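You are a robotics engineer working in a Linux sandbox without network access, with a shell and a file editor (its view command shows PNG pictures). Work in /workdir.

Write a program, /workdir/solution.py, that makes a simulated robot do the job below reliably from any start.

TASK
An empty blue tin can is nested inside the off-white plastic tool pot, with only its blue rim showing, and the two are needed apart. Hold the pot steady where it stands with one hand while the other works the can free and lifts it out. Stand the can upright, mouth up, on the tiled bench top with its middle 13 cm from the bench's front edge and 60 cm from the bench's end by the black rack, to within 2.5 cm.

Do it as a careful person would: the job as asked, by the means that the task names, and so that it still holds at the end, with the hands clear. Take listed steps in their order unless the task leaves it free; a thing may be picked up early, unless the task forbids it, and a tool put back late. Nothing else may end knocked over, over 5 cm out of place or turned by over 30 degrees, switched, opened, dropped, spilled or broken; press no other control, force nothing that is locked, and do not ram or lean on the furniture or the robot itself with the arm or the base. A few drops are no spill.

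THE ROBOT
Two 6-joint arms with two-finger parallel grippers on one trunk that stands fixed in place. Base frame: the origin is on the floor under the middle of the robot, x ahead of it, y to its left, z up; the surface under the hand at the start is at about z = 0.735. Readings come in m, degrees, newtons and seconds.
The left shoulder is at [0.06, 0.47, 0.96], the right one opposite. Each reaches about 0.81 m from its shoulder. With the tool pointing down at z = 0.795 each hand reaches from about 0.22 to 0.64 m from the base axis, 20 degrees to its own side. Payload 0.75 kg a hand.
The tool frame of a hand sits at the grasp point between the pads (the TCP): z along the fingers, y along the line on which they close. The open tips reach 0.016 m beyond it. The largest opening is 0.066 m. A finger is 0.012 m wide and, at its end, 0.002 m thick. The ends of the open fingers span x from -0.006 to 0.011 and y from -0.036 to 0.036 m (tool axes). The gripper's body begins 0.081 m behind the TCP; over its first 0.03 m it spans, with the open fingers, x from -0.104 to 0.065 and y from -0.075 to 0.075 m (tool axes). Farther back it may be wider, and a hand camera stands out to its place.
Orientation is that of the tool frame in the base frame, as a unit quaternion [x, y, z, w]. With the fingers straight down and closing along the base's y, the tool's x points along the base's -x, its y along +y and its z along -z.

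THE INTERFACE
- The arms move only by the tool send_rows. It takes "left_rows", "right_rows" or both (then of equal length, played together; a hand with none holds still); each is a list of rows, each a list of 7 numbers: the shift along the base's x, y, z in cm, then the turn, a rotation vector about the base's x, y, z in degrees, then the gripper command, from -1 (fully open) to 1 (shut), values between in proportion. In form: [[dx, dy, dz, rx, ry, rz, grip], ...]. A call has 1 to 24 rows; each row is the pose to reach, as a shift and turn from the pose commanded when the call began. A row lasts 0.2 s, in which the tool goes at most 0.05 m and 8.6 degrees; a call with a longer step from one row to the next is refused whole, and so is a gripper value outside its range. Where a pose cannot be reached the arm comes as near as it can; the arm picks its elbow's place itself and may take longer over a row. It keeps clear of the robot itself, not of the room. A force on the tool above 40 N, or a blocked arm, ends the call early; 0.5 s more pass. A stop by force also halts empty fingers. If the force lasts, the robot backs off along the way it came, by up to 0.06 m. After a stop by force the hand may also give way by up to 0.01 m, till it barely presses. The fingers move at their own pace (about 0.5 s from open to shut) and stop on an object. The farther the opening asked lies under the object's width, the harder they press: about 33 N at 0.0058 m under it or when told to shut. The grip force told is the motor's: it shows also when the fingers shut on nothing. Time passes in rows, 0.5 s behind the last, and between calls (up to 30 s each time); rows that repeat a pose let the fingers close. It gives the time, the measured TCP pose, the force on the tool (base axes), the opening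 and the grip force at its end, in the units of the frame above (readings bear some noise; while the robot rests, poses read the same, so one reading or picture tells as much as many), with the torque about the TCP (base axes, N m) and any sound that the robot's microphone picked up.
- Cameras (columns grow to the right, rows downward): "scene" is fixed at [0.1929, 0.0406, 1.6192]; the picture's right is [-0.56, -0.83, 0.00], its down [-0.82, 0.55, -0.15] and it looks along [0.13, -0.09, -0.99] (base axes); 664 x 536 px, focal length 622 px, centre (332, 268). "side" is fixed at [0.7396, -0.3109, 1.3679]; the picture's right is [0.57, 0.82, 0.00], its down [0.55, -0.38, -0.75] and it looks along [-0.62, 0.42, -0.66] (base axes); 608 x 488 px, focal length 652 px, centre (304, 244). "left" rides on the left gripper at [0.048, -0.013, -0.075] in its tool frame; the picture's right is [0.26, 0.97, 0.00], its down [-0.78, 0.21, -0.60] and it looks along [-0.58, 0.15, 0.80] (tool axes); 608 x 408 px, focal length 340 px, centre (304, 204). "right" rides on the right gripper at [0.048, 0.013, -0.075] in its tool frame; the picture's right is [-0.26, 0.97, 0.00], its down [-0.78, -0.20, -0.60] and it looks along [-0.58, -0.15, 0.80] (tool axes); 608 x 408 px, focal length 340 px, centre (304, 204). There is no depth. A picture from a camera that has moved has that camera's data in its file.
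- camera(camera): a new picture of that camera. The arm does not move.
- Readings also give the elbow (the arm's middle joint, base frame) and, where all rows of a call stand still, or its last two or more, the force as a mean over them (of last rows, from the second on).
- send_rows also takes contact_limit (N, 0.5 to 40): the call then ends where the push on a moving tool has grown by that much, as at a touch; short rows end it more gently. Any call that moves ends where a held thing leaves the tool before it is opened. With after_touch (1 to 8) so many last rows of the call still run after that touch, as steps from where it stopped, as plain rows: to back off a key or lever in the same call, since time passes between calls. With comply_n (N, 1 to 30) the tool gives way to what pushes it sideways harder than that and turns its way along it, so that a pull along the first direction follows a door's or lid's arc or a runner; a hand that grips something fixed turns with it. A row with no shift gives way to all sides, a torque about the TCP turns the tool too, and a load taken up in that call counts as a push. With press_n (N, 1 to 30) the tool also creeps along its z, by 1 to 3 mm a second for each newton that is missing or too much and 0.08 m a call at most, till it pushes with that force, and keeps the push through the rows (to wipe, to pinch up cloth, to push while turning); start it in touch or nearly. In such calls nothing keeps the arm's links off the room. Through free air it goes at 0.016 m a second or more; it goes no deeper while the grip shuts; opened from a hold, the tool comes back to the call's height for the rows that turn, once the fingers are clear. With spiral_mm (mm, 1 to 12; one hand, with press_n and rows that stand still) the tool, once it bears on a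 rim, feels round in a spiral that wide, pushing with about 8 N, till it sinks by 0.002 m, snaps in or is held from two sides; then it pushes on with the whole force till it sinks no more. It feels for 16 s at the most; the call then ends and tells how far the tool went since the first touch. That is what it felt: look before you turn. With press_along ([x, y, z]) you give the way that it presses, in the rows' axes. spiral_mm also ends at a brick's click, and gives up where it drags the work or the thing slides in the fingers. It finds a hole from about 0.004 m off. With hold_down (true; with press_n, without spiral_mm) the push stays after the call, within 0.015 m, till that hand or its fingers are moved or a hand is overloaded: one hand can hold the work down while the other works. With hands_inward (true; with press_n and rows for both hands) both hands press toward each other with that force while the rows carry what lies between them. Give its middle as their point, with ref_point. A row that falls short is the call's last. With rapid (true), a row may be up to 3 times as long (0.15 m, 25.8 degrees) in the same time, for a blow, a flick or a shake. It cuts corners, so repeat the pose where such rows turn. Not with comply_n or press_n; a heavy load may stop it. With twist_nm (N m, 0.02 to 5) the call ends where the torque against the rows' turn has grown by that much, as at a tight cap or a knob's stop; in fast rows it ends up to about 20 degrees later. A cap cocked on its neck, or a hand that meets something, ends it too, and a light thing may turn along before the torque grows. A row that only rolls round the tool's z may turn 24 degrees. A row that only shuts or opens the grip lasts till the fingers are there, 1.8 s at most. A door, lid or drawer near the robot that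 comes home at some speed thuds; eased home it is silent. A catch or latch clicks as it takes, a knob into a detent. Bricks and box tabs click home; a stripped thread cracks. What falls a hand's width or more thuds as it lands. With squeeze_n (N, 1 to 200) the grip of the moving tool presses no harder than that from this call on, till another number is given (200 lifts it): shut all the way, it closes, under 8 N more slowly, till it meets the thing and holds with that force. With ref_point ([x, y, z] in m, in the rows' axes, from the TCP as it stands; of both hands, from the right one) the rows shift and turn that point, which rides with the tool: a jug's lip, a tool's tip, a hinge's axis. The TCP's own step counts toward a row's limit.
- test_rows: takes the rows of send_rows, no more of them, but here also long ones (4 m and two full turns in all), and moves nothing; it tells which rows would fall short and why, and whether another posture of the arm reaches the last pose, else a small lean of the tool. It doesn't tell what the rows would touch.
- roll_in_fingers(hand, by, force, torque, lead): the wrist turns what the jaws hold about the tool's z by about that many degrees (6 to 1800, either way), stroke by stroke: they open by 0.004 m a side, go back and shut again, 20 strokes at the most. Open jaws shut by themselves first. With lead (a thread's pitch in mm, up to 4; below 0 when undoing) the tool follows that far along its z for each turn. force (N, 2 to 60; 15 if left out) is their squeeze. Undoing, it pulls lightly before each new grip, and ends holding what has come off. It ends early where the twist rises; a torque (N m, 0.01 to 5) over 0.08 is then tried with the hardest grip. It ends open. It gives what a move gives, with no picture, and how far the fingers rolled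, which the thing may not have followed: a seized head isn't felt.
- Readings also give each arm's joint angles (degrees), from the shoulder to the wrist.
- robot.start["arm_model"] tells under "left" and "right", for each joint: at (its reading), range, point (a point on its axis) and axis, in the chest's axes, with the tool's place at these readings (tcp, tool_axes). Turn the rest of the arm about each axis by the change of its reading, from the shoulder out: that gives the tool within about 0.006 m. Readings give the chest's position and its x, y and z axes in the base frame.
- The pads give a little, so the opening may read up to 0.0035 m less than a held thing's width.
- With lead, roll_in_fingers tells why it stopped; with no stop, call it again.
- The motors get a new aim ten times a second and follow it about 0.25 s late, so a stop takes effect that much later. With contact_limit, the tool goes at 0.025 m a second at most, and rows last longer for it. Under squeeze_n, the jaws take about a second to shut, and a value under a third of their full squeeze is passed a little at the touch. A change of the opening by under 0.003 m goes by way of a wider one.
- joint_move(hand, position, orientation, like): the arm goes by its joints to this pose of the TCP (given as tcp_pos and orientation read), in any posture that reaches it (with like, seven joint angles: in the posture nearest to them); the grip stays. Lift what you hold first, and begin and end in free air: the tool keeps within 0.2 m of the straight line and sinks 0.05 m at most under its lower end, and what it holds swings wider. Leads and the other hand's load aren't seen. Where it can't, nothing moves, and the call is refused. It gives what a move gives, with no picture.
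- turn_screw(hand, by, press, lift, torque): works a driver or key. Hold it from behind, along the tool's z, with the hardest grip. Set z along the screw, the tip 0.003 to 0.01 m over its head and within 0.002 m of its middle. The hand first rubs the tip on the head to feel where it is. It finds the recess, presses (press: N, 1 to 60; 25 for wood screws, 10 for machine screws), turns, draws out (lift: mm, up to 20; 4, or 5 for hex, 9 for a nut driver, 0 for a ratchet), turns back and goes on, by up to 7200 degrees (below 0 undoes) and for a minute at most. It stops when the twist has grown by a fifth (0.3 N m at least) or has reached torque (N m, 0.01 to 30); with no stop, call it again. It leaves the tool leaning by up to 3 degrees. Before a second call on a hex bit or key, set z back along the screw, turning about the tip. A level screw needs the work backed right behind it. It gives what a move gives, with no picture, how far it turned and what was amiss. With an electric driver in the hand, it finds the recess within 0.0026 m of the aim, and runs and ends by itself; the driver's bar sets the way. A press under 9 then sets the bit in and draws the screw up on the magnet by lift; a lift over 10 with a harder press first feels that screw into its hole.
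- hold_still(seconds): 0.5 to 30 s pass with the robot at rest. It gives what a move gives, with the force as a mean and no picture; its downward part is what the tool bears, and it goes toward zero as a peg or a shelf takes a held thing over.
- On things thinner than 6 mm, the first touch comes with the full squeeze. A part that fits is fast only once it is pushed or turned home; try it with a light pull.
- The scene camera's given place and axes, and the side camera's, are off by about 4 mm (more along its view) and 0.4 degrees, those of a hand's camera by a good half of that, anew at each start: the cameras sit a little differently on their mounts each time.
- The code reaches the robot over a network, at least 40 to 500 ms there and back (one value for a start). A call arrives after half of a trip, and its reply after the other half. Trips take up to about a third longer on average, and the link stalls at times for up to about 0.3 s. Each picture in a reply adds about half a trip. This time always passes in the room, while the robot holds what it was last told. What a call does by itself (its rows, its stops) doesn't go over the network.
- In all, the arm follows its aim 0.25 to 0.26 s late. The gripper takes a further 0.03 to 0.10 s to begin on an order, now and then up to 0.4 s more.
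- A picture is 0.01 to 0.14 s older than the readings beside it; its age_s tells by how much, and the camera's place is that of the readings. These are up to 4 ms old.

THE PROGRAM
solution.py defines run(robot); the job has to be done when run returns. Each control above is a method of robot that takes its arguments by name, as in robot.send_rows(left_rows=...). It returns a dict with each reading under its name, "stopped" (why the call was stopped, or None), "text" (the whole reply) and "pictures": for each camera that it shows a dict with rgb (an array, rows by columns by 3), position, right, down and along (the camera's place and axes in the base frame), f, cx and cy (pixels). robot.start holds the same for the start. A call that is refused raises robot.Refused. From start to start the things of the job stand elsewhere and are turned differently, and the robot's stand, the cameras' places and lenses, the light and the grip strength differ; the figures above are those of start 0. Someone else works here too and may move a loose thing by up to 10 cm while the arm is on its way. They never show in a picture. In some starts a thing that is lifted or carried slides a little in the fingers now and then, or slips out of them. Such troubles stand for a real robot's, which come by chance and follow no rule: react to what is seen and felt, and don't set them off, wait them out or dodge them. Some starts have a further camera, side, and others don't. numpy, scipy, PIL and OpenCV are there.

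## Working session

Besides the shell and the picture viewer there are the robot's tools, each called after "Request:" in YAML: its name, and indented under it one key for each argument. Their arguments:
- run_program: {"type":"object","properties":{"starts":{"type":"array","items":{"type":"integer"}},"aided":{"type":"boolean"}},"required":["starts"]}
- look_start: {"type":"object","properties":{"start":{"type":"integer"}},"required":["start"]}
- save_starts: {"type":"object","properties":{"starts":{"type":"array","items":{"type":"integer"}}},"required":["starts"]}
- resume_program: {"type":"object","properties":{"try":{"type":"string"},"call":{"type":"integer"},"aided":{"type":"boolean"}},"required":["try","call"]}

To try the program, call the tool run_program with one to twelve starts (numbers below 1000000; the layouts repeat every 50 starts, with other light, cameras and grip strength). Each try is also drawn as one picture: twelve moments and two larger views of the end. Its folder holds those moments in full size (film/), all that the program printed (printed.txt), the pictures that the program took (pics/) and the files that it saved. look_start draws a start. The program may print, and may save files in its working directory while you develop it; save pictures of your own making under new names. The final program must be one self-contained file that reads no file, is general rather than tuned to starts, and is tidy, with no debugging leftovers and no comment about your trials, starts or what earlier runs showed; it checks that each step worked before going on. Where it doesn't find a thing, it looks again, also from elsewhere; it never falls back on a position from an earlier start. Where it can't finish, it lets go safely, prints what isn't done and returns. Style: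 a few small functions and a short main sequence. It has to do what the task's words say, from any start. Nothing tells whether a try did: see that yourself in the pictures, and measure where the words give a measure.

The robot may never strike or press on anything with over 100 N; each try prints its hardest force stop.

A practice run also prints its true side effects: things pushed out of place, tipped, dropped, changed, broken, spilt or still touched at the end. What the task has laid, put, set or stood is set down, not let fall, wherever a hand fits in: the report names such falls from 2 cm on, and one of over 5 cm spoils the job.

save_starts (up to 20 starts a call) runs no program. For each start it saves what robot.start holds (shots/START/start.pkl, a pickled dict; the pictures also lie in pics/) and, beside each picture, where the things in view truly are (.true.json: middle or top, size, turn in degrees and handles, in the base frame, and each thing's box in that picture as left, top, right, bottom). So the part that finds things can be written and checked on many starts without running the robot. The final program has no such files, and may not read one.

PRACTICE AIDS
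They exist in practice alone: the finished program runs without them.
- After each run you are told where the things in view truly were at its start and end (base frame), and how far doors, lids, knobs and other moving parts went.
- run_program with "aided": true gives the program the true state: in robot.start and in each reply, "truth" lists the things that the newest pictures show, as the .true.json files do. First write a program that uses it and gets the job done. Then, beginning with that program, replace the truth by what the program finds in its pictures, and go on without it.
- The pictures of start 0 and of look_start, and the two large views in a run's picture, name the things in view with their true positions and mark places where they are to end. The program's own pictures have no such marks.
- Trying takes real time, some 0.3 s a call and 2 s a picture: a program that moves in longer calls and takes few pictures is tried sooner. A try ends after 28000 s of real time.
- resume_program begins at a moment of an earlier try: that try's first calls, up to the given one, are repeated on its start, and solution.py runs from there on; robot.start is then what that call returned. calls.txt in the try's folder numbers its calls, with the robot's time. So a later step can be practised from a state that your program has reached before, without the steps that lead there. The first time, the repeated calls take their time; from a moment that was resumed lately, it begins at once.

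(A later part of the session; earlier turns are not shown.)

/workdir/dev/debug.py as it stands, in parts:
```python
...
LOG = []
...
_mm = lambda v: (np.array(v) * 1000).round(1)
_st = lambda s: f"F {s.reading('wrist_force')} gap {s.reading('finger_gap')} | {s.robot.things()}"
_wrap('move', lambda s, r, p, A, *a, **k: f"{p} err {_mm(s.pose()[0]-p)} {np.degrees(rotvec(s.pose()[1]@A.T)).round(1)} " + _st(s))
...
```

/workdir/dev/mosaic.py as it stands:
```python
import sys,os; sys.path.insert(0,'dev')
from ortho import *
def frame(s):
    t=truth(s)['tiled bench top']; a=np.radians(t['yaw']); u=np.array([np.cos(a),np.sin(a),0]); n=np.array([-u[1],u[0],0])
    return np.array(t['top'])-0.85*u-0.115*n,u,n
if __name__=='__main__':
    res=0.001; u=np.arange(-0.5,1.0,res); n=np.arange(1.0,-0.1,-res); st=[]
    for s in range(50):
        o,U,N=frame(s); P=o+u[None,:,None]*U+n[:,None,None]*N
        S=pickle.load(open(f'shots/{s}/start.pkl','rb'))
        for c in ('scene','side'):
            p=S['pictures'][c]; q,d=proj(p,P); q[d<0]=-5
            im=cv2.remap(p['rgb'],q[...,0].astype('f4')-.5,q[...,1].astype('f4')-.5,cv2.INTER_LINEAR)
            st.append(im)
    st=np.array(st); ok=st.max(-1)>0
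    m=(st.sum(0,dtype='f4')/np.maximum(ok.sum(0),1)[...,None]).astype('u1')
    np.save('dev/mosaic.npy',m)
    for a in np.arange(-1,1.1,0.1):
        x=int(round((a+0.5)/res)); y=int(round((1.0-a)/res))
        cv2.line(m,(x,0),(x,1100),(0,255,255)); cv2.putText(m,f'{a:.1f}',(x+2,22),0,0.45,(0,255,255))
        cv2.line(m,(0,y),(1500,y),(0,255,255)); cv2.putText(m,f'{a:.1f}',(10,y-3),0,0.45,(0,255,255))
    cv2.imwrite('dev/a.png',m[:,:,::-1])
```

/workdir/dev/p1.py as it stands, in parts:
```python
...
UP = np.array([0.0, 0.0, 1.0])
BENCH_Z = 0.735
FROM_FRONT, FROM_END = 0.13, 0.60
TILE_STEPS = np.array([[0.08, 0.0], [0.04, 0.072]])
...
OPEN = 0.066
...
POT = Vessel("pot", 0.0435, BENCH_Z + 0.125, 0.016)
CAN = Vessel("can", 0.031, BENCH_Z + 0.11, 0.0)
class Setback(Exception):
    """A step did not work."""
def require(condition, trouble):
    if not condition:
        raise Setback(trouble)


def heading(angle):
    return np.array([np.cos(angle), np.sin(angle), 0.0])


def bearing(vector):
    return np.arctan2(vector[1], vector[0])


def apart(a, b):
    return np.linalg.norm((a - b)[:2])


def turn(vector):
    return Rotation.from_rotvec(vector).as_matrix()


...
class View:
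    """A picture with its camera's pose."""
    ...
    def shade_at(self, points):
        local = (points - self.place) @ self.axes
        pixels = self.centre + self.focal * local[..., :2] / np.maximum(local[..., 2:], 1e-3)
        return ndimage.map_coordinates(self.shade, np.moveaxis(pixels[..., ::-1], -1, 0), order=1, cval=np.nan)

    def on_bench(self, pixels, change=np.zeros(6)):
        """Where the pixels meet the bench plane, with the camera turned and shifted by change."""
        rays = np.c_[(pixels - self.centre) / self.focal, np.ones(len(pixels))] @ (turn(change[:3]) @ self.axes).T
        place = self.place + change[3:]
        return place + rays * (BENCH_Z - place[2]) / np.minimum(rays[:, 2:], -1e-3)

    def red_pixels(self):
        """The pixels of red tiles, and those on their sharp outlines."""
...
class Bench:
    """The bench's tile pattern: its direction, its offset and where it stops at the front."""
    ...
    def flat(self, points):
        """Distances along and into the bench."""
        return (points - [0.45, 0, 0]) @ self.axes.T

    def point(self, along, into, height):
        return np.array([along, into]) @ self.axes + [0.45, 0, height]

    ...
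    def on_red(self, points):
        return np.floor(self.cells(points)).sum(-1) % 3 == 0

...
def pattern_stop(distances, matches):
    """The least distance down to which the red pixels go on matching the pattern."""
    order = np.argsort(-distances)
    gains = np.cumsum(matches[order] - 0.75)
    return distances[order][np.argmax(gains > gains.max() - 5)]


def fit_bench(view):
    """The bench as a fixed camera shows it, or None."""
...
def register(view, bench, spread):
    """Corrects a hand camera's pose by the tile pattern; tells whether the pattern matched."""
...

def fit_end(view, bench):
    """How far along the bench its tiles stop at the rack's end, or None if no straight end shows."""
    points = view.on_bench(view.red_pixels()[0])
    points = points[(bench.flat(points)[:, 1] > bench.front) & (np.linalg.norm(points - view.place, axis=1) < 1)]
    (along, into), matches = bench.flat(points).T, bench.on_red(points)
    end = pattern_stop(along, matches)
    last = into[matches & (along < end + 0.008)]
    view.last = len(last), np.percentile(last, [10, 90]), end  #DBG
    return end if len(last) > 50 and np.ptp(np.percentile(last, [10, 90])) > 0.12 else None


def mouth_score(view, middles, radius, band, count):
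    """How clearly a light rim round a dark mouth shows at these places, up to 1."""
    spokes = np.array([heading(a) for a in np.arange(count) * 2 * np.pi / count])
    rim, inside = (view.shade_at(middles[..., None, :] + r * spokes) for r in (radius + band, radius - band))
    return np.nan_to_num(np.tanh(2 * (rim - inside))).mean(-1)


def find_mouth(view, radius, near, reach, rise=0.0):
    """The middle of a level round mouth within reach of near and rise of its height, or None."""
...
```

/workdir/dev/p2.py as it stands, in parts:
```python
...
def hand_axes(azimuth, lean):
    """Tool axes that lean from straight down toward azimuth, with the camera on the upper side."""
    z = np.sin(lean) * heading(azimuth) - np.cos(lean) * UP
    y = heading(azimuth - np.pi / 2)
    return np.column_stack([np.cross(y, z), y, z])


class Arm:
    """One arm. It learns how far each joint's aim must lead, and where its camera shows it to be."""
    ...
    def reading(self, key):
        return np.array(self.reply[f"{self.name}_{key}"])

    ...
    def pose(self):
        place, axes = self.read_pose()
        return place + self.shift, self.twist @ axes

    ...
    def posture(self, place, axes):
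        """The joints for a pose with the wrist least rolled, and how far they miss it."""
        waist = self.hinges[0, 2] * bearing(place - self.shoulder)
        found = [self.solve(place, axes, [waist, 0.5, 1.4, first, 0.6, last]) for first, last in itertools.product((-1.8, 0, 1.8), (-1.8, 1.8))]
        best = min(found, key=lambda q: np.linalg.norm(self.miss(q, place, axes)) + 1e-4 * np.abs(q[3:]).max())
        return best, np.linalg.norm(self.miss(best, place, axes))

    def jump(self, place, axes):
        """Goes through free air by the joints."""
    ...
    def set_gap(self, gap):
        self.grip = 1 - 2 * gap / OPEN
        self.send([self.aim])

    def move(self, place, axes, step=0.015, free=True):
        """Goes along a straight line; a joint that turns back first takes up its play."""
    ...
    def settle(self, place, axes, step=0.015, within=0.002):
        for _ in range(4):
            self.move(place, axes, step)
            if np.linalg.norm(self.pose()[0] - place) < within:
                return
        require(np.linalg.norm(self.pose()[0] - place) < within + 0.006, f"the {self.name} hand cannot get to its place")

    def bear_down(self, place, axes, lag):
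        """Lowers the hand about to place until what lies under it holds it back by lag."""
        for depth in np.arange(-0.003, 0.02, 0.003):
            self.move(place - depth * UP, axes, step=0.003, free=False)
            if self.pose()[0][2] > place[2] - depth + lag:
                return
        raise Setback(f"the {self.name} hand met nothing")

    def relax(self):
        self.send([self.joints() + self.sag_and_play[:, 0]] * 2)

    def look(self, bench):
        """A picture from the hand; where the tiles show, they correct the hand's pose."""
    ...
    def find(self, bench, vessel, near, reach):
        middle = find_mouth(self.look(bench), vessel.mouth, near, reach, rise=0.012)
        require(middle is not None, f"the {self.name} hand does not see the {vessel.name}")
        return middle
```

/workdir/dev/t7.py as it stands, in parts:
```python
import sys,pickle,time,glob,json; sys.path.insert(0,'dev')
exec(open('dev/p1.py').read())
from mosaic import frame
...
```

Request:
run_program:
  starts: [1,46,32]
  aided: true

```text
start 1: the program ran to its end; ended at 10 s after 10 calls; force stops 0; side effects: none; picture: runs/012_start1/film.png
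truly, at the start (base frame, m): white tool pot middle [0.434, -0.033, 0.798], turned -45.0 degrees; blue tool can middle [0.438, -0.036, 0.794], turned -45.0 degrees; tiled bench top top [0.813, -0.318, 0.735], turned -45.0 degrees; green carrier bag middle [0.581, 0.279, 0.762]; brown scrap board middle [0.58, 0.311, 0.746], turned -70.0 degrees; yellow scrap board middle [0.651, 0.266, 0.758], turned -13.0 degrees; key scrap board middle [0.651, 0.233, 0.746], turned -35.0 degrees
truly, at the end (base frame, m): white tool pot middle [0.434, -0.033, 0.798], turned -45.0 degrees; blue tool can middle [0.438, -0.036, 0.794], turned -45.0 degrees; tiled bench top top [0.813, -0.318, 0.735], turned -45.0 degrees
  1 t2 R jump [ 0.3602 -0.4699  1.06  ] err [-0.2  0.9 -1.7] q [  0.2 -10.8   0.  102.3   0.   89.2   0.2] lean 0
  2 t4 L jump [0.4111 0.3277 1.16  ] err [  1.7  -1.4 -10.9] q [ 18.2   3.6   0.   68.8   7.7 102.9 130.2] lean 10
  3 t4 L look True q 0.97 8460 twist [ 2.2  2.3 -0.2] shift [ 3.  -2.2 -8.5]
END -0.7696798275827218 (218, array([0.2917, 0.7314]), np.float64(-0.7696798275827218))
goal err [-1.4855  3.1233]
  4 t6 L jump [0.4812 0.399  1.16  ] err [-4.9 -0.7  2.9] q [  6.   12.7   0.   53.7   8.3 106.9 129.4] lean 10
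  5 t6 L look True q 0.96 8622 twist [ 1.4  1.1 -0.3] shift [-5.2  0.7  3.2]
END -0.767958863983623 (184, array([0.2953, 0.5993]), np.float64(-0.767958863983623))
goal err [0.2355 3.1233]
  6 t8 L jump [0.3404 0.3271 1.21  ] err [ 4.2  1.  -3.3] q [ 18.   -6.2   0.   69.4  14.7 110.3 120. ] lean 15
  7 t8 L look True q 0.94 7874 twist [ 1.8  1.4 -0.1] shift [-2.8  0.4 -3.8]
END -0.768727160926938 (355, array([0.2794, 0.7194]), np.float64(-0.768727160926938))
goal err [-0.5328  3.1233]
  8 t9 L jump [0.3749 0.4335 1.21  ] err [-2.2 -0.9  0.7] q [ -5.2  -6.2   0.   69.6  20.7 111.3 108.7] lean 20
  9 t9 L look True q 0.85 8445 twist [ 2.5  2.4 -0.4] shift [ -1.  -12.5  -9.3]
END -0.7712333984049637 (666, array([0.1699, 0.6078]), np.float64(-0.7712333984049637))
goal err [-3.0391  3.1233]

start 46: the program ran to its end; ended at 14 s after 10 calls; force stops 0; side effects: none; picture: runs/012_start46/film.png
truly, at the start (base frame, m): white tool pot middle [0.312, -0.08, 0.798], turned -90.0 degrees; blue tool can middle [0.312, -0.085, 0.794], turned -90.0 degrees; tiled bench top top [0.4, -0.55, 0.735], turned -90.0 degrees; green carrier bag middle [0.658, 0.037, 0.762]; brown scrap board middle [0.68, 0.06, 0.746], turned -115.0 degrees
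truly, at the end (base frame, m): white tool pot middle [0.312, -0.08, 0.798], turned -90.0 degrees; blue tool can middle [0.312, -0.085, 0.794], turned -90.0 degrees; tiled bench top top [0.4, -0.55, 0.735], turned -90.0 degrees; soldering gun plug middle [0.568, -0.625, 0.773], turned -99.0 degrees; power strip switch middle [0.599, -0.63, 0.765], turned to 12.0 degrees (shut -12.0, open 12.0); soldering gun cord middle [0.628, -0.621, 0.758]; cooker less key middle [0.87, 0.041, 0.895], slid to -0.0 (shut 0.0, open 0.001)
truly, parts that move: cooker less key slides from 0 (shut) to 1 (open) mm: -0 at the start, -0 to -0 on the way, -0 at the end; cooker more key slides from 0 (shut) to 1 (open) mm: -0 at the start, -0 to -0 on the way, -0 at the end; cooker rice key slides from 0 (shut) to 1 (open) mm: -0 at the start, -0 to -0 on the way, -0 at the end; cooker timer key slides from 0 (shut) to 1 (open) mm: -0 at the start, -0 to -0 on the way, -0 at the end; cooker milk key slides from 0 (shut) to 1 (open) mm: -0 at the start, -0 to -0 on the way, -0 at the end; cooker soup key slides from 0 (shut) to 1 (open) mm: -0 at the start, -0 to -0 on the way, -0 at the end; cooker fry key slides from 0 (shut) to 1 (open) mm: -0 at the start, -0 to -0 on the way, -0 at the end; cooker lock key slides from 0 (shut) to 1 (open) mm: -0 at the start, -0 to -0 on the way, -0 at the end
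  1 t2 R jump [ 0.36   -0.47    1.0601] err [-0.2  0.7 -2.1] q [  0.3 -10.8   0.  102.4  -0.2  89.1   0.4] lean 0
  2 t5 L jump [0.5722 0.1196 1.16  ] err [-8.   3.8 -1.8] q [ 30.7  36.1   0.   25.3  11.9  80.1 100.9] lean 10
  3 t5 L look True q 0.89 11953 twist [ 3.7 -1.9 -1. ] shift [ 7.5 -2.2 -8.1]
END -0.4284413000795385 (1754, array([0.0055, 0.6902]), np.float64(-0.4284413000795385))
goal err [271.5239   2.1632]
  4 t7 L jump [0.6722 0.1196 1.16  ] err [-10.9   3.9   1.5] q [ 27.3  42.1   0.   25.   11.6  53.1 105.7] lean 10
  5 t7 L look False q 0.53 3993 twist [0. 0. 0.] shift [0. 0. 0.]
END 0.2356858064925849 (1231, array([0.4402, 0.645 ]), np.float64(0.2356858064925849))
goal err [935.651    2.1632]
  6 t10 L jump [0.5222 0.1697 1.21  ] err [  3.1  -1.6 -19.3] q [25.8 31.3  0.  24.9 20.3 93.3 87.8] lean 15
  7 t10 L look True q 0.92 15098 twist [ 1.6 -2.3 -0.8] shift [ 5.6 12.3  0.5]
END None (56, array([0.6192, 0.6508]), np.float64(-0.6870011067936509))
  8 t12 L jump [0.6222 0.2196 1.21  ] err [-10.1   2.5  -3. ] q [16.1 33.9  0.  24.1 25.8 78.2 89.7] lean 20
  9 t12 L look False q 0.72 4467 twist [0. 0. 0.] shift [0. 0. 0.]
END 0.08483811605696913 (1622, array([0.4535, 0.6468]), np.float64(0.08483811605696913))
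goal err [784.8033   2.1632]

start 32: the program ran to its end; ended at 11 s after 10 calls; force stops 0; side effects: none; picture: runs/012_start32/film.png
truly, at the start (base frame, m): white tool pot middle [0.646, -0.235, 0.798], turned -45.0 degrees; blue tool can middle [0.649, -0.239, 0.794], turned -45.0 degrees; tiled bench top top [0.849, -0.424, 0.735], turned -45.0 degrees; green carrier bag middle [0.616, 0.173, 0.762]; brown scrap board middle [0.615, 0.205, 0.746], turned -70.0 degrees; yellow scrap board middle [0.686, 0.16, 0.758], turned -13.0 degrees; key scrap board middle [0.686, 0.127, 0.746], turned -35.0 degrees
truly, at the end (base frame, m): white tool pot middle [0.646, -0.235, 0.798], turned -45.0 degrees; blue tool can middle [0.649, -0.239, 0.794], turned -45.0 degrees; tiled bench top top [0.849, -0.424, 0.735], turned -45.0 degrees
truly, parts that move: cooker less key slides from 0 (shut) to 1 (open) mm: -0 at the start, -0 to -0 on the way, -0 at the end; cooker timer key slides from 0 (shut) to 1 (open) mm: -0 at the start, -0 to -0 on the way, -0 at the end; cooker more key slides from 0 (shut) to 1 (open) mm: -0 at the start, -0 to -0 on the way, -0 at the end; cooker soup key slides from 0 (shut) to 1 (open) mm: -0 at the start, -0 to -0 on the way, -0 at the end
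  1 t2 R jump [ 0.3599 -0.47    1.06  ] err [ 1.4  1.8 -2.2] q [  0.2 -10.7   0.  102.3   0.2  88.7   0.3] lean 0
  2 t4 L jump [0.3743 0.2888 1.16  ] err [ 1.9 -2.2 -4.4] q [ 26.4  -0.7   0.   72.8   6.9 101.1 137.4] lean 10
  3 t4 L look True q 0.91 7694 twist [ 2.1  0.  -3.4] shift [ -0.7 -14.6  -8. ]
END -0.6654575579162457 (276, array([0.2535, 0.6607]), np.float64(-0.6654575579162457))
goal err [ 2.5119 -2.5537]
  4 t6 L jump [0.4453 0.3592 1.16  ] err [-5.  -0.1  1.8] q [ 12.6   6.1   0.   63.1   7.4 103.9 134.4] lean 10
  5 t6 L look True q 0.91 8133 twist [ 1.3  0.1 -3.3] shift [ 0.5 -9.7  1.6]
END -0.6660790845883287 (329, array([0.2426, 0.5252]), np.float64(-0.6660790845883287))
goal err [ 1.8904 -2.5537]
  6 t8 L jump [0.3036 0.2891 1.21  ] err [ 3.4  0.5 -1.2] q [ 28.   -9.9   0.   73.   13.1 108.1 128.7] lean 15
  7 t8 L look True q 0.90 6299 twist [ 1.7 -0.3 -3.1] shift [ -0.2 -13.5  -5.4]
END -0.6655578751355039 (343, array([0.2487, 0.6675]), np.float64(-0.6655578751355039))
goal err [ 2.4116 -2.5537]
  8 t10 L jump [0.3394 0.395  1.21  ] err [ 1.3 -0.9 -1.8] q [  2.4 -12.3   0.   76.5  19.9 108.9 114.5] lean 20
  9 t10 L look False q 0.78 6821 twist [0. 0. 0.] shift [0. 0. 0.]
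END -0.15442707790754004 (3081, array([-0.0527,  0.3722]), np.float64(-0.15442707790754004))
goal err [513.5424  -2.5537]
```

```bash
cd /workdir && python3 - <<'EOF'
import cv2,glob,numpy as np
rows=[]
for s in (1,46,32):
    fs=[f for f in sorted(glob.glob(f'runs/012_start{s}/pics/*left.png')) if '/000' not in f]
    rows.append(np.hstack([cv2.resize(cv2.imread(f),(456,306)) for f in fs]))
cv2.imwrite('dev/a.png',np.vstack(rows))
EOF
```

```text
(no output)
```

View /workdir/dev/a.png

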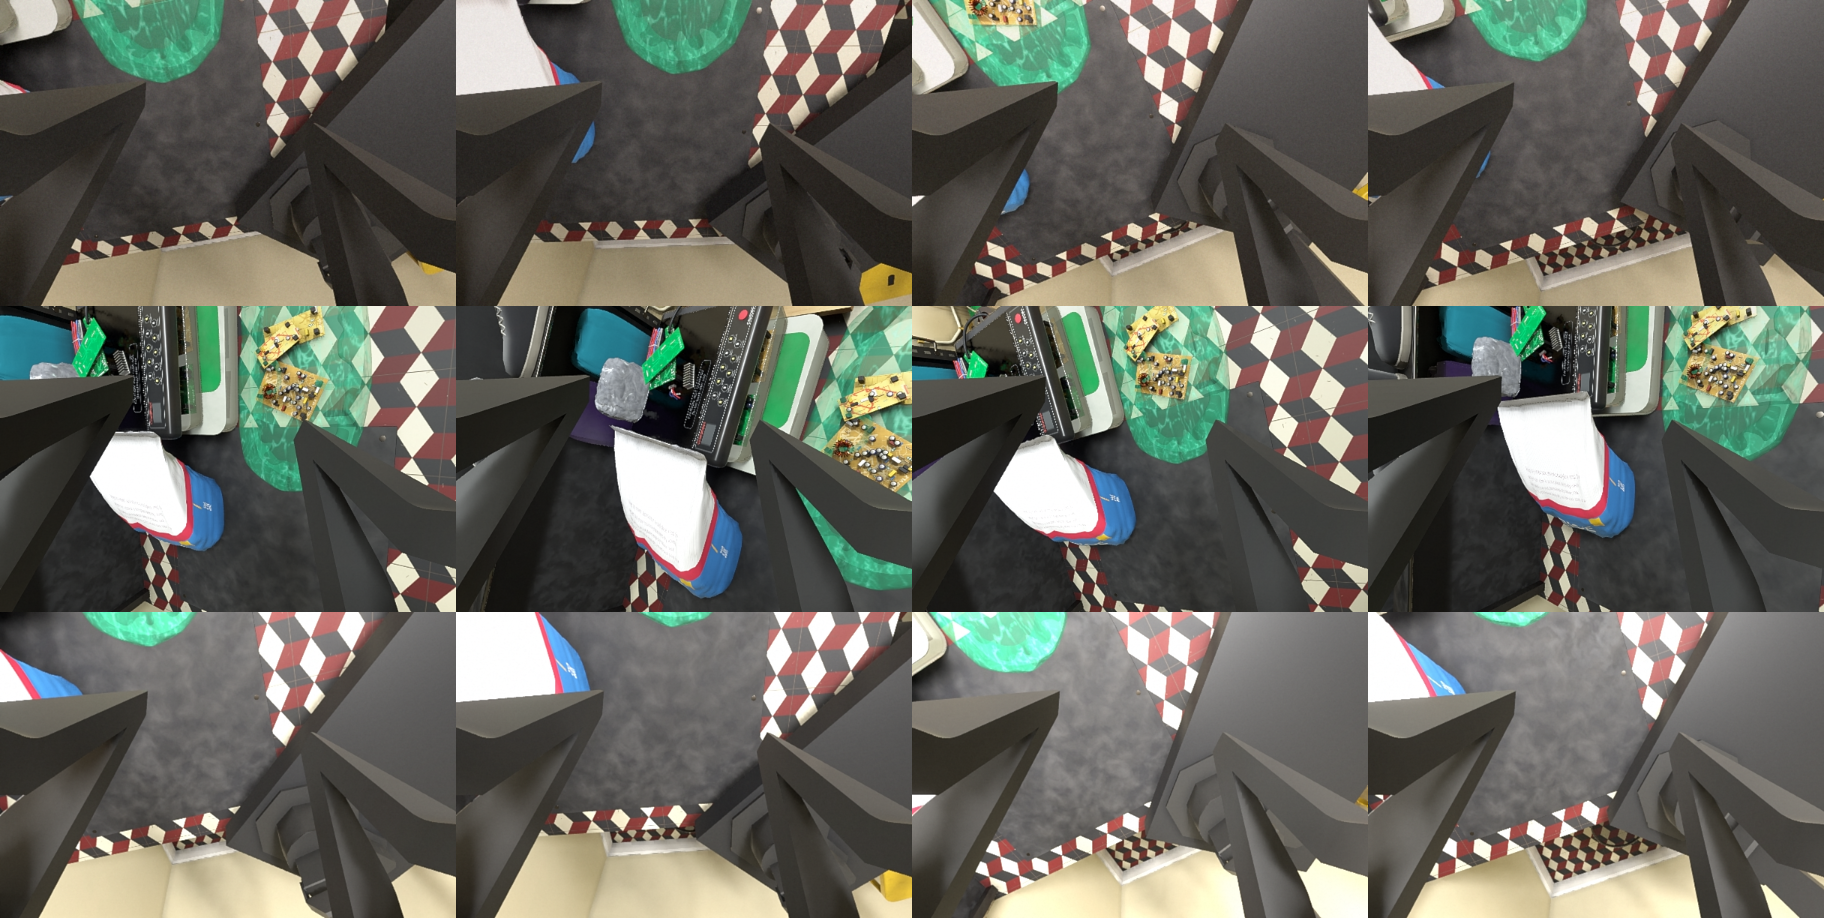

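```bash
cd /workdir && python3 - <<'EOF'
s=open('dev/p1.py').read()
a=s.index("def fit_end"); b=s.index("def mouth_score")
s=s[:a]+'''def fit_end(view, bench):
    """How far along the bench its tiles stop at the rack's end, or None if no straight end shows."""
    points = view.on_bench(view.red_pixels()[0])
    points = points[(bench.flat(points)[:, 1] > bench.front) & (np.linalg.norm(points - view.place, axis=1) < 1)]
    (along, into), matches = bench.flat(points).T, bench.on_red(points)
    for near in np.arange(along.min(), along.max(), 0.01):
        strip = matches[np.abs(along - near) < 0.02]
        if len(strip) > 200 and strip.mean() > 0.85:
            end = pattern_stop(along[along < near + 0.03], matches[along < near + 0.03])
            last = into[matches & (np.abs(along - end) < 0.012)]
            rows = np.unique(np.round(last / TILE_STEPS[1, 1]), return_counts=True)[1]
            beyond = view.shade_at(bench.point(end - 0.04, np.median(last), BENCH_Z)[None])
            view.last = rows, end, beyond  #DBG
            return end if np.sum(rows > 10) >= 3 and np.isfinite(beyond[0]) else None
    return None


'''+s[b:]
open('dev/p1.py','w').write(s)
EOF
cat > dev/t14.py <<'EOF'
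import sys,pickle,glob; sys.path.insert(0,'dev')
exec(open('dev/p1.py').read())
from mosaic import frame
for d in sys.argv[1:]:
    s=int(d.split('start')[1]); LOG=pickle.load(open(d+'/log.pkl','rb')); o,U,N=frame(s%50)
    B=Bench(bearing(U),0,0); B.offset=B.flat(o+0.1187*U+0.1462*N); B.front=B.flat(o)[1]-0.015
    for i,(name,arg,rep) in enumerate(LOG):
        if name!='camera' or arg['camera']!='left': continue
        v=View(rep['pictures']['left']); v.quality=(0,0); v.last=None; ok=register(v,B,0.14); e=fit_end(v,B) if ok else None
        print(d,i,ok,round(v.quality[0],2),None if e is None else round((e-B.flat(o)[0]+0.4)*1000,1),v.last)
EOF
python3 dev/t14.py runs/012* runs/011*
```

```text
runs/012_start1 2 True 0.97 1.6 (array([93, 82, 80, 70]), np.float64(-0.766892267309237), array([5.0110655], dtype=float32))
runs/012_start1 4 False 0.83 None None
runs/012_start1 6 True 0.94 2.5 (array([106,  22,  90,  83,  74]), np.float64(-0.7659170949463067), array([5.1487474], dtype=float32))
runs/012_start1 8 True 0.85 0.0 (array([ 50, 114,   7, 108,  14, 103, 101]), np.float64(-0.7684109928551559), array([4.1232677], dtype=float32))
runs/012_start32 2 True 0.92 3.3 (array([19, 49, 82, 27, 76, 39, 72,  4]), np.float64(-0.6647186754432624), array([5.350311], dtype=float32))
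runs/012_start32 4 True 0.91 1.2 (array([53, 54, 75, 51, 65, 28]), np.float64(-0.6668876993268998), array([4.7840915], dtype=float32))
runs/012_start32 6 True 0.9 1.7 (array([ 9, 39, 73, 34, 60, 31, 53, 29]), np.float64(-0.6663751957999211), array([5.4138994], dtype=float32))
runs/012_start32 8 False 0.78 None None
runs/012_start46 2 True 0.89 None (array([74]), np.float64(-0.6933093719104134), array([nan], dtype=float32))
runs/012_start46 4 False 0.52 None None
runs/012_start46 6 True 0.92 None (array([ 1, 75]), np.float64(-0.6783551732193305), array([nan], dtype=float32))
runs/012_start46 8 False 0.72 None None
runs/011_start0 2 False 0.6 None None
runs/011_start0 4 False 0.61 None None
runs/011_start0 6 False 0.55 None None
runs/011_start1 2 False 0.7 None None
runs/011_start1 4 False 0.57 None None
runs/011_start1 6 False 0.49 None None
runs/011_start32 2 False 0.62 None None
runs/011_start32 4 False 0.58 None None
runs/011_start32 6 False 0.38 None None
runs/011_start46 2 False 0.79 None None
runs/011_start46 4 False 0.65 None None
runs/011_start46 6 False 0.65 None None
```

```bash
cd /workdir && cat > dev/p3.py <<'EOF'


# The steps of the job


def fixed_views(robot):
    for name in ("scene", "side"):
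        if name in robot.start["pictures"]:
            yield View(robot.camera(camera=name)["pictures"][name])


def park(arm):
    arm.jump(arm.shoulder + [0.28, 0.0, 0.13], hand_axes(np.radians(-90 if arm.name == "left" else 90), 0.0))


def find_bench(robot):
    for view in itertools.chain(fixed_views(robot), fixed_views(robot)):
        bench = fit_bench(view)
        if bench:
            return bench
    raise Setback("the bench was not found")


def find_goal(left, bench):
    """Looks along the bench for its end, from one place after another, and measures off the goal."""
    for along, into, swing in ((0.33, 0.3, -0.2), (0.25, 0.15, 0.0), (0.3, 0.24, -0.6), (0.4, 0.25, -0.3), (0.15, 0.12, -0.3)):
        lookout = bench.point(bench.flat(left.shoulder)[0] + along, bench.front + into, BENCH_Z + 0.43)
        left.jump(lookout, hand_axes(bench.yaw + swing, 0.17))
        view = left.look(bench)
        end = fit_end(view, bench) if view.registered else None
        if end is not None:
            park(left)
            return bench.point(end + FROM_END, bench.front + FROM_FRONT, CAN.top)
    raise Setback("the bench's end was not found")


def locate(robot, right, bench, goal, vessel):
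    """The middle of a standing vessel's mouth, from the fixed cameras or else from the right hand."""

    def hand_views():
        for along in (0.1, 0.3, 0.0):
            lookout = goal + along * bench.axes[0] - 0.08 * bench.axes[1] + 0.22 * UP
            right.jump(lookout, hand_axes(bearing(lookout - right.shoulder) + 0.35, 0.6))
            view = right.look(bench)
            park(right)
            yield view

    near = np.r_[(goal + 0.18 * bench.axes[0])[:2], vessel.top]
    for view in itertools.chain(fixed_views(robot), hand_views()):
        middle = find_mouth(view, vessel.mouth, near, 0.33)
        if middle is not None:
            return middle
    raise Setback(f"the {vessel.name} is not to be seen standing")


def hold_pot(left, bench, pot):
    """Presses the pot down with the shut fingers on the near side of its rim, clear of the can."""
    straight = bearing(pot - left.shoulder)
    azimuth = straight + np.copysign(np.radians(15), bench.yaw - straight)
    axes = hand_axes(azimuth, np.radians(65))
    to_grip = -0.039 * heading(azimuth) - axes @ [-0.004, 0.0, 0.016]
    left.jump(pot + to_grip - 0.03 * heading(azimuth) + 0.11 * UP, axes)
    pot = left.find(bench, POT, pot, 0.1)
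    for height in (0.045, 0.02):
        left.settle(pot + to_grip + height * UP, axes)
        pot = left.find(bench, POT, pot, 0.02)
    left.set_gap(0.0)
    left.settle(pot + to_grip + 0.008 * UP, axes)
    left.bear_down(pot + to_grip, axes, lag=0.005)


def let_go_of_pot(left):
    place, axes = left.pose()
    left.move(place + 0.012 * UP, axes, step=0.006)
    left.move(place + 0.06 * UP - 0.08 * heading(bearing(axes[:, 2])), axes)
    left.set_gap(OPEN)
    park(left)


def reaching_axes(right, place, lean):
    return hand_axes(bearing(place - right.shoulder) + np.radians(20), lean)


def least_lean(right, places):
    """The steepest attitude in which the right hand reaches all these places and a little above."""
    for lean in np.radians(np.arange(15, 46, 3)):
        if all(right.posture(p + 0.05 * UP, reaching_axes(right, p, lean))[1] < 0.0003 for p in places):
            return lean
    raise Setback("it is out of the right hand's reach")


def holding(right):
    return 0.03 < right.reading("finger_gap") < OPEN - 0.003


def take(right, bench, vessel, mouth, lean):
    """Spreads the right fingers inside a vessel's mouth; returns where that is."""
    axes = reaching_axes(right, mouth, lean)
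    right.jump(mouth + 0.12 * UP - 0.02 * axes[:, 2], axes)
    mouth = right.find(bench, vessel, mouth, 0.1)
    right.settle(mouth + 0.04 * UP, axes)
    mouth = right.find(bench, vessel, mouth, 0.02)
    right.set_gap(0.02)
    right.settle(mouth + vessel.grip_depth * axes[:, 2], axes, step=0.008, within=0.003)
    right.set_gap(OPEN)
    require(holding(right), f"the fingers missed the {vessel.name}")
    return mouth


def carry(right, place, axes, step=0.012, within=0.004):
    right.settle(place, axes, step, within)
    require(holding(right), "the load slipped off the fingers")


def let_go(right):
    right.relax()
    right.set_gap(0.02)
    place, axes = right.pose()
    right.move(place + 0.01 * UP, axes, step=0.006)
    right.move(place + 0.11 * UP - 0.02 * axes[:, 2], axes)
    right.set_gap(OPEN)
    park(right)


def set_down(right, bench, vessel, spot, axes):
    """Brings the held vessel low over the spot, sees how it hangs and lowers it until it stands."""
    to_grip = vessel.grip_depth * axes[:, 2]
    carry(right, spot + to_grip + 0.016 * UP, axes)
    view = right.look(bench)
    mouth = find_mouth(view, vessel.mouth, right.pose()[0] - to_grip, 0.015, rise=0.012)
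    if mouth is not None:
        to_grip = right.pose()[0] - mouth
    carry(right, spot + to_grip + 0.009 * UP, axes)
    right.bear_down(spot + to_grip, axes, lag=0.003)
    let_go(right)


def move_can_out(left, right, bench, pot, can, goal):
    lean = least_lean(right, [can, goal])
    hold_pot(left, bench, pot)
    can = take(right, bench, CAN, can, lean)
    place, axes = right.pose()
    carry(right, place + 0.012 * UP, axes, step=0.006)
    right.move(place + 0.14 * UP, axes, step=0.01)
    require(holding(right), "the can slipped back")
    let_go_of_pot(left)
    clear = can + (goal - can) * min(1, 0.115 / apart(goal, can)) + place - can
    axes = turn((bearing(goal - right.shoulder) - bearing(can - right.shoulder)) * UP) @ axes
    carry(right, clear + 0.135 * UP, axes, within=0.008)
    carry(right, clear + 0.02 * UP, axes, within=0.008)
    set_down(right, bench, CAN, goal, axes)


def run(robot):
    left, right = Arm(robot, "left"), Arm(robot, "right")
    park(left)
    park(right)
    bench = find_bench(robot)
    goal = find_goal(left, bench)
    pot, can = (locate(robot, right, bench, goal, vessel) for vessel in (POT, CAN))
    print(goal, pot, can)
    move_can_out(left, right, bench, pot, can, goal)
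    pot, can = (locate(robot, right, bench, goal, vessel) for vessel in (POT, CAN))
    print(goal, pot, can)
EOF
cat dev/p1.py dev/p2.py dev/p3.py dev/debug.py > solution.py
```

```text
(no output)
```

Request:
run_program:
  starts: [0]
  aided: true

```text
start 0: the program ran to its end; ended at 100 s after 54 calls; force stops 0; side effects: none; picture: runs/013_start0/film.png
truly, at the start (base frame, m): white tool pot middle [0.438, -0.099, 0.798], turned -45.0 degrees; blue tool can middle [0.442, -0.103, 0.794], turned -45.0 degrees; tiled bench top top [0.813, -0.389, 0.735], turned -45.0 degrees; green carrier bag middle [0.581, 0.209, 0.762]; brown scrap board middle [0.58, 0.24, 0.746], turned -70.0 degrees; yellow scrap board middle [0.651, 0.195, 0.758], turned -13.0 degrees; key scrap board middle [0.651, 0.163, 0.746], turned -35.0 degrees
truly, at the end (base frame, m): white tool pot middle [0.44, -0.102, 0.798], turned -43.0 degrees; blue tool can middle [0.358, 0.075, 0.79], turned -19.0 degrees
0.798] y-43.0 t0; can [0.446, -0.104, 0.937] y-44.0 t1;
 38 t69 L set_gap 0.066 at [ 0.3422 -0.0071  0.9354] F [  4.6 -11.   -8.2] gap 0.066 | pot [0.44, -0.102, 0.798] y-43.0 t0; can [0.446, -0.104, 0.938] y-44.0 t1;
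 39 t73 L jump [0.3401 0.47   1.0901] err [ 0.7  3.5 -5.2] q [  0.2 -14.5   0.  100.8  -1.2  94.   90.4] lean 0
 40 t76 R move [0.3901 0.0055 0.9815] err [-0.7  1.3 -5.1] [-0.2  0.   0.1] F [-15.9 -21.9  -9.6] gap 0.0416 | pot [0.44, -0.102, 0.798] y-43.0 t0; can [0.396, -0.001, 0.921] y-27.0 t1;
 41 t80 R move [0.3901 0.0055 0.8665] err [ 1.3 -2.  -0.5] [-0.7 -0.1 -0. ] F [0.6 2.1 4.5] gap 0.0418 | pot [0.44, -0.102, 0.798] y-43.0 t0; can [0.397, -0.005, 0.81] y-26.0 t1;
 42 t82 R move [0.3533 0.0758 0.861 ] err [1.1 0.  1.6] [-0.   0.2  0.4] F [-14.4 -26.4  -4. ] gap 0.0418 | pot [0.44, -0.102, 0.798] y-43.0 t0; can [0.361, 0.068, 0.806] y-26.0 t1;
 43 t82 R look True q 1.00 22735 twist [-3.2  0.4  0.2] shift [ 2.8 -0.  -6.2]
 44 t85 R move [0.3519 0.076  0.855 ] err [-3.6  0.  -4.6] [-0.   0.4 -0.9] F [18.1 29.3 -5.3] gap 0.0418 | pot [0.44, -0.102, 0.798] y-43.0 t0; can [0.35, 0.07, 0.795] y-26.0 t1;
 45 t86 R move [0.3519 0.076  0.855 ] err [-0.1 -1.1 -2.1] [0.1 0.3 0.1] F [-12.7 -21.5  -2.9] gap 0.0418 | pot [0.44, -0.102, 0.798] y-43.0 t0; can [0.354, 0.069, 0.798] y-25.0 t1;
 46 t88 R move [0.3519 0.076  0.849 ] err [ 0.7 -0.4  4.5] [0.3 0.1 0.2] F [-10.5 -18.7  -0.1] gap 0.0419 | pot [0.44, -0.102, 0.798] y-43.0 t0; can [0.355, 0.07, 0.798] y-25.0 t2;
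 47 t89 R relax at [0.3528 0.0764 0.8554] F [ 7.6 13.2 -1.5] gap 0.0419 | pot [0.44, -0.102, 0.798] y-43.0 t0; can [0.355, 0.071, 0.8] y-26.0 t2;
 48 t90 R set_gap 0.02 at [0.3527 0.0768 0.8556] F [ 3.   2.3 -4.1] gap 0.0198 | pot [0.44, -0.102, 0.798] y-43.0 t0; can [0.358, 0.075, 0.79] y-19.0 t0;
 49 t92 R move [0.3527 0.0768 0.8656] err [0.2 1.1 5.1] [ 0.7 -0.5  0.2] F [-0.1  0.8 -9. ] gap 0.0198 | pot [0.44, -0.102, 0.798] y-43.0 t0; can [0.358, 0.075, 0.79] y-19.0 t0;
 50 t95 R move [0.352  0.0714 0.9848] err [-1.5 -0.3  6.7] [ 0.6 -0.1 -0.1] F [-16.9 -27.6  -9.5] gap 0.0198 | pot [0.44, -0.102, 0.798] y-43.0 t0; can [0.358, 0.075, 0.79] y-19.0 t0;
 51 t96 R set_gap 0.066 at [0.3513 0.0716 0.9879] F [-1.3 -2.3  0.5] gap 0.0656 | pot [0.44, -0.102, 0.798] y-43.0 t0; can [0.358, 0.075, 0.79] y-19.0 t0;
 52 t99 R jump [ 0.3401 -0.47    1.0901] err [6.3 1.5 6.4] q [  0.  -14.    0.   98.1   0.5  95.1  90.2] lean 0
[0.3533 0.0758 0.845 ] [ 0.4387 -0.0969  0.86  ] [0.357  0.0788 0.845 ]
```

```bash
cd /workdir && cat dev/p1.py
```

```text
import itertools
from collections import namedtuple

import cv2
import numpy as np
from scipy import ndimage, optimize
from scipy.spatial.transform import Rotation

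UP = np.array([0.0, 0.0, 1.0])
BENCH_Z = 0.735
FROM_FRONT, FROM_END = 0.13, 0.60
TILE_STEPS = np.array([[0.08, 0.0], [0.04, 0.072]])
TILE_CELLS = np.array([[1 / 0.04, 0.0], [1 / 0.08, 1 / 0.048]])
OPEN = 0.066

Vessel = namedtuple("Vessel", "name mouth top grip_depth")
POT = Vessel("pot", 0.0435, BENCH_Z + 0.125, 0.016)
CAN = Vessel("can", 0.031, BENCH_Z + 0.11, 0.0)


class Setback(Exception):
    """A step did not work."""


def require(condition, trouble):
    if not condition:
        raise Setback(trouble)


def heading(angle):
    return np.array([np.cos(angle), np.sin(angle), 0.0])


def bearing(vector):
    return np.arctan2(vector[1], vector[0])


def apart(a, b):
    return np.linalg.norm((a - b)[:2])


def turn(vector):
    return Rotation.from_rotvec(vector).as_matrix()


def rotvec(matrix):
    return Rotation.from_matrix(matrix).as_rotvec()


def grid(middle, reach, step):
    sides = [np.arange(-round(r / step), round(r / step) + 1) * step for r in reach]
    return middle + np.stack(np.meshgrid(*sides), -1).reshape(-1, len(reach))


def climb(score, start, steps):
    simplex = start + np.vstack([np.zeros(len(start)), np.diag(steps)])
    found = optimize.minimize(lambda x: -score(x), start, method="Nelder-Mead", options={"initial_simplex": simplex, "fatol": 1e-3})
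    return found.x, -found.fun


def thin(items, count):
    return items[np.random.default_rng(0).permutation(len(items))[:count]]


# Seeing


class View:
    """A picture with its camera's pose."""

    def __init__(self, picture):
        self.rgb = cv2.GaussianBlur(np.asarray(picture["rgb"], np.float32), (0, 0), 0.8)
        self.shade = np.log(self.rgb.mean(-1) + 20)
        self.place = np.array(picture["position"], float)
        self.axes = Rotation.from_matrix(np.column_stack([picture[k] for k in ("right", "down", "along")])).as_matrix()
        self.focal, self.centre = picture["f"], np.array([picture["cx"], picture["cy"]]) - 0.5

    def shade_at(self, points):
        local = (points - self.place) @ self.axes
        pixels = self.centre + self.focal * local[..., :2] / np.maximum(local[..., 2:], 1e-3)
        return ndimage.map_coordinates(self.shade, np.moveaxis(pixels[..., ::-1], -1, 0), order=1, cval=np.nan)

    def on_bench(self, pixels, change=np.zeros(6)):
        """Where the pixels meet the bench plane, with the camera turned and shifted by change."""
        rays = np.c_[(pixels - self.centre) / self.focal, np.ones(len(pixels))] @ (turn(change[:3]) @ self.axes).T
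        place = self.place + change[3:]
        return place + rays * (BENCH_Z - place[2]) / np.minimum(rays[:, 2:], -1e-3)

    def red_pixels(self):
        """The pixels of red tiles, and those on their sharp outlines."""
        r, g, b = np.moveaxis(self.rgb, -1, 0)
        redness = (r - 2 * g + b) / (r + g + b + 30)
        red = ndimage.binary_opening((redness > 0.11) & (r > 1.25 * b))
        outline = red & ~ndimage.binary_erosion(red, border_value=1) & (ndimage.minimum_filter(redness, 5) < 0.05)
        return [np.argwhere(mask)[:, ::-1].astype(float) for mask in (red, outline)]


class Bench:
    """The bench's tile pattern: its direction, its offset and where it stops at the front."""

    def __init__(self, yaw, *offset):
        self.yaw, self.offset, self.front = yaw, np.array(offset), -np.inf
        self.axes = np.array([heading(yaw), heading(yaw + np.pi / 2)])

    def flat(self, points):
        """Distances along and into the bench."""
        return (points - [0.45, 0, 0]) @ self.axes.T

    def point(self, along, into, height):
        return np.array([along, into]) @ self.axes + [0.45, 0, height]

    def cells(self, points):
        return (self.flat(points) - self.offset) @ TILE_CELLS.T

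    def on_red(self, points):
        return np.floor(self.cells(points)).sum(-1) % 3 == 0

    def likeness(self, points):
        """A smooth score that peaks when the points lie on red tiles."""
        s, t = (self.cells(points).T - 0.5) * (2 * np.pi / 3)
        return np.mean(np.cos(s + t) + np.cos(2 * s - t) + np.cos(2 * t - s))

    def outline_gap(self, points):
        cells = self.cells(points)[:, None]
        corners = np.floor(cells) + grid(0, (1, 1), 1)
        return np.where(corners.sum(-1) % 3 == 0, np.abs(cells - corners - 0.5).max(-1) - 0.5, 9).min(1)


def pattern_stop(distances, matches):
    """The least distance down to which the red pixels go on matching the pattern."""
    order = np.argsort(-distances)
    gains = np.cumsum(matches[order] - 0.75)
    return distances[order][np.argmax(gains > gains.max() - 5)]


def fit_bench(view):
    """The bench as a fixed camera shows it, or None."""
    faces, outlines = view.red_pixels()
    if len(faces) < 2000:
        return None
    faces, outlines = view.on_bench(faces), view.on_bench(thin(outlines, 6000))
    few = thin(faces, 1500)
    offsets = grid(0, (0.4, 0.4), 0.2) @ TILE_STEPS

    def likeness(guess):
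        return Bench(*guess).likeness(few)

    sectors = np.radians(np.arange(-180, 0, 2)).reshape(6, -1)
    guesses = [max(([yaw, *offset] for yaw in yaws for offset in offsets), key=likeness) for yaws in sectors]
    fit = max((climb(likeness, g, [0.01, 0.005, 0.005])[0] for g in guesses), key=lambda g: Bench(*g).on_red(faces).mean())
    for _ in range(3):
        bench = Bench(*fit)
        bench.front = pattern_stop(bench.flat(faces)[:, 1], bench.on_red(faces))
        inside = outlines[bench.flat(outlines)[:, 1] > bench.front + 0.005]
        fit = optimize.least_squares(lambda g: Bench(*g).outline_gap(inside), fit, loss="cauchy", f_scale=0.05, x_scale=0.01).x
    matches = bench.on_red(faces[bench.flat(faces)[:, 1] > bench.front])
    return bench if len(matches) > 2000 and matches.mean() > 0.8 else None


def register(view, bench, spread):
    """Corrects a hand camera's pose by the tile pattern; tells whether the pattern matched."""
    faces, outlines = view.red_pixels()
    scale = np.repeat([0.06, 0.012], 3)

    def usable(pixels, change):
        points = view.on_bench(pixels, change)
        return pixels[(bench.flat(points)[:, 1] > bench.front + 0.01) & (np.linalg.norm(points - view.place, axis=1) < 1)]

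    def misfit(scaled):
        return 0.01 * scaled @ scaled - bench.likeness(view.on_bench(few, scaled * scale))

    def gaps(change):
        return np.r_[bench.outline_gap(view.on_bench(edges, change)), 0.02 * change / scale]

    few = thin(usable(faces, np.zeros(6)), 800)
    if len(few) < 800:
        return False
    guess = min(grid(0, (spread, spread, spread, 0, 0, 0), 0.035) / scale, key=misfit)
    change = optimize.minimize(misfit, guess).x * scale
    for softness in (0.1, 0.03):
        change[3:] = min(change[3:] + grid(0, (2, 2), 1) @ TILE_STEPS @ bench.axes, key=np.linalg.norm)
        edges = thin(usable(outlines, change), 2500)
        change = optimize.least_squares(gaps, change, loss="cauchy", f_scale=softness, x_scale=scale, max_nfev=25).x
    matches = bench.on_red(view.on_bench(usable(faces, change), change))
    view.quality = matches.mean(), len(matches), change  #DBG
    if len(matches) < 800 or matches.mean() < 0.85 or np.abs(change / scale).max() > 4:
        return False
    view.place, view.axes = view.place + change[3:], turn(change[:3]) @ view.axes
    return True


def fit_end(view, bench):
    """How far along the bench its tiles stop at the rack's end, or None if no straight end shows."""
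    points = view.on_bench(view.red_pixels()[0])
    points = points[(bench.flat(points)[:, 1] > bench.front) & (np.linalg.norm(points - view.place, axis=1) < 1)]
    (along, into), matches = bench.flat(points).T, bench.on_red(points)
    for near in np.arange(along.min(), along.max(), 0.01):
        strip = matches[np.abs(along - near) < 0.02]
        if len(strip) > 200 and strip.mean() > 0.85:
            end = pattern_stop(along[along < near + 0.03], matches[along < near + 0.03])
            last = into[matches & (np.abs(along - end) < 0.012)]
            rows = np.unique(np.round(last / TILE_STEPS[1, 1]), return_counts=True)[1]
            beyond = view.shade_at(bench.point(end - 0.04, np.median(last), BENCH_Z)[None])
            view.last = rows, end, beyond  #DBG
            return end if np.sum(rows > 10) >= 3 and np.isfinite(beyond[0]) else None
    return None


def mouth_score(view, middles, radius, band, count):
    """How clearly a light rim round a dark mouth shows at these places, up to 1."""
    spokes = np.array([heading(a) for a in np.arange(count) * 2 * np.pi / count])
    rim, inside = (view.shade_at(middles[..., None, :] + r * spokes) for r in (radius + band, radius - band))
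    return np.nan_to_num(np.tanh(2 * (rim - inside))).mean(-1)


def find_mouth(view, radius, near, reach, rise=0.0):
    """The middle of a level round mouth within reach of near and rise of its height, or None."""

    def refine(start, band):
        return climb(lambda middle: mouth_score(view, middle, radius, band, 180), start, [0.001, 0.001, rise / 10])

    tried = grid(near, (reach, reach, rise), 0.003)
    likeliest = tried[np.argsort(mouth_score(view, tried, radius, 0.0018, 24))[-12:]]
    middle, score = max((refine(start, 0.0013) for start in likeliest), key=lambda found: found[1])
    view.score = score  #DBG
    pixel = np.linalg.norm(middle - view.place) / view.focal
    return refine(middle, 1.2 * pixel)[0] if score > 0.55 else None
```

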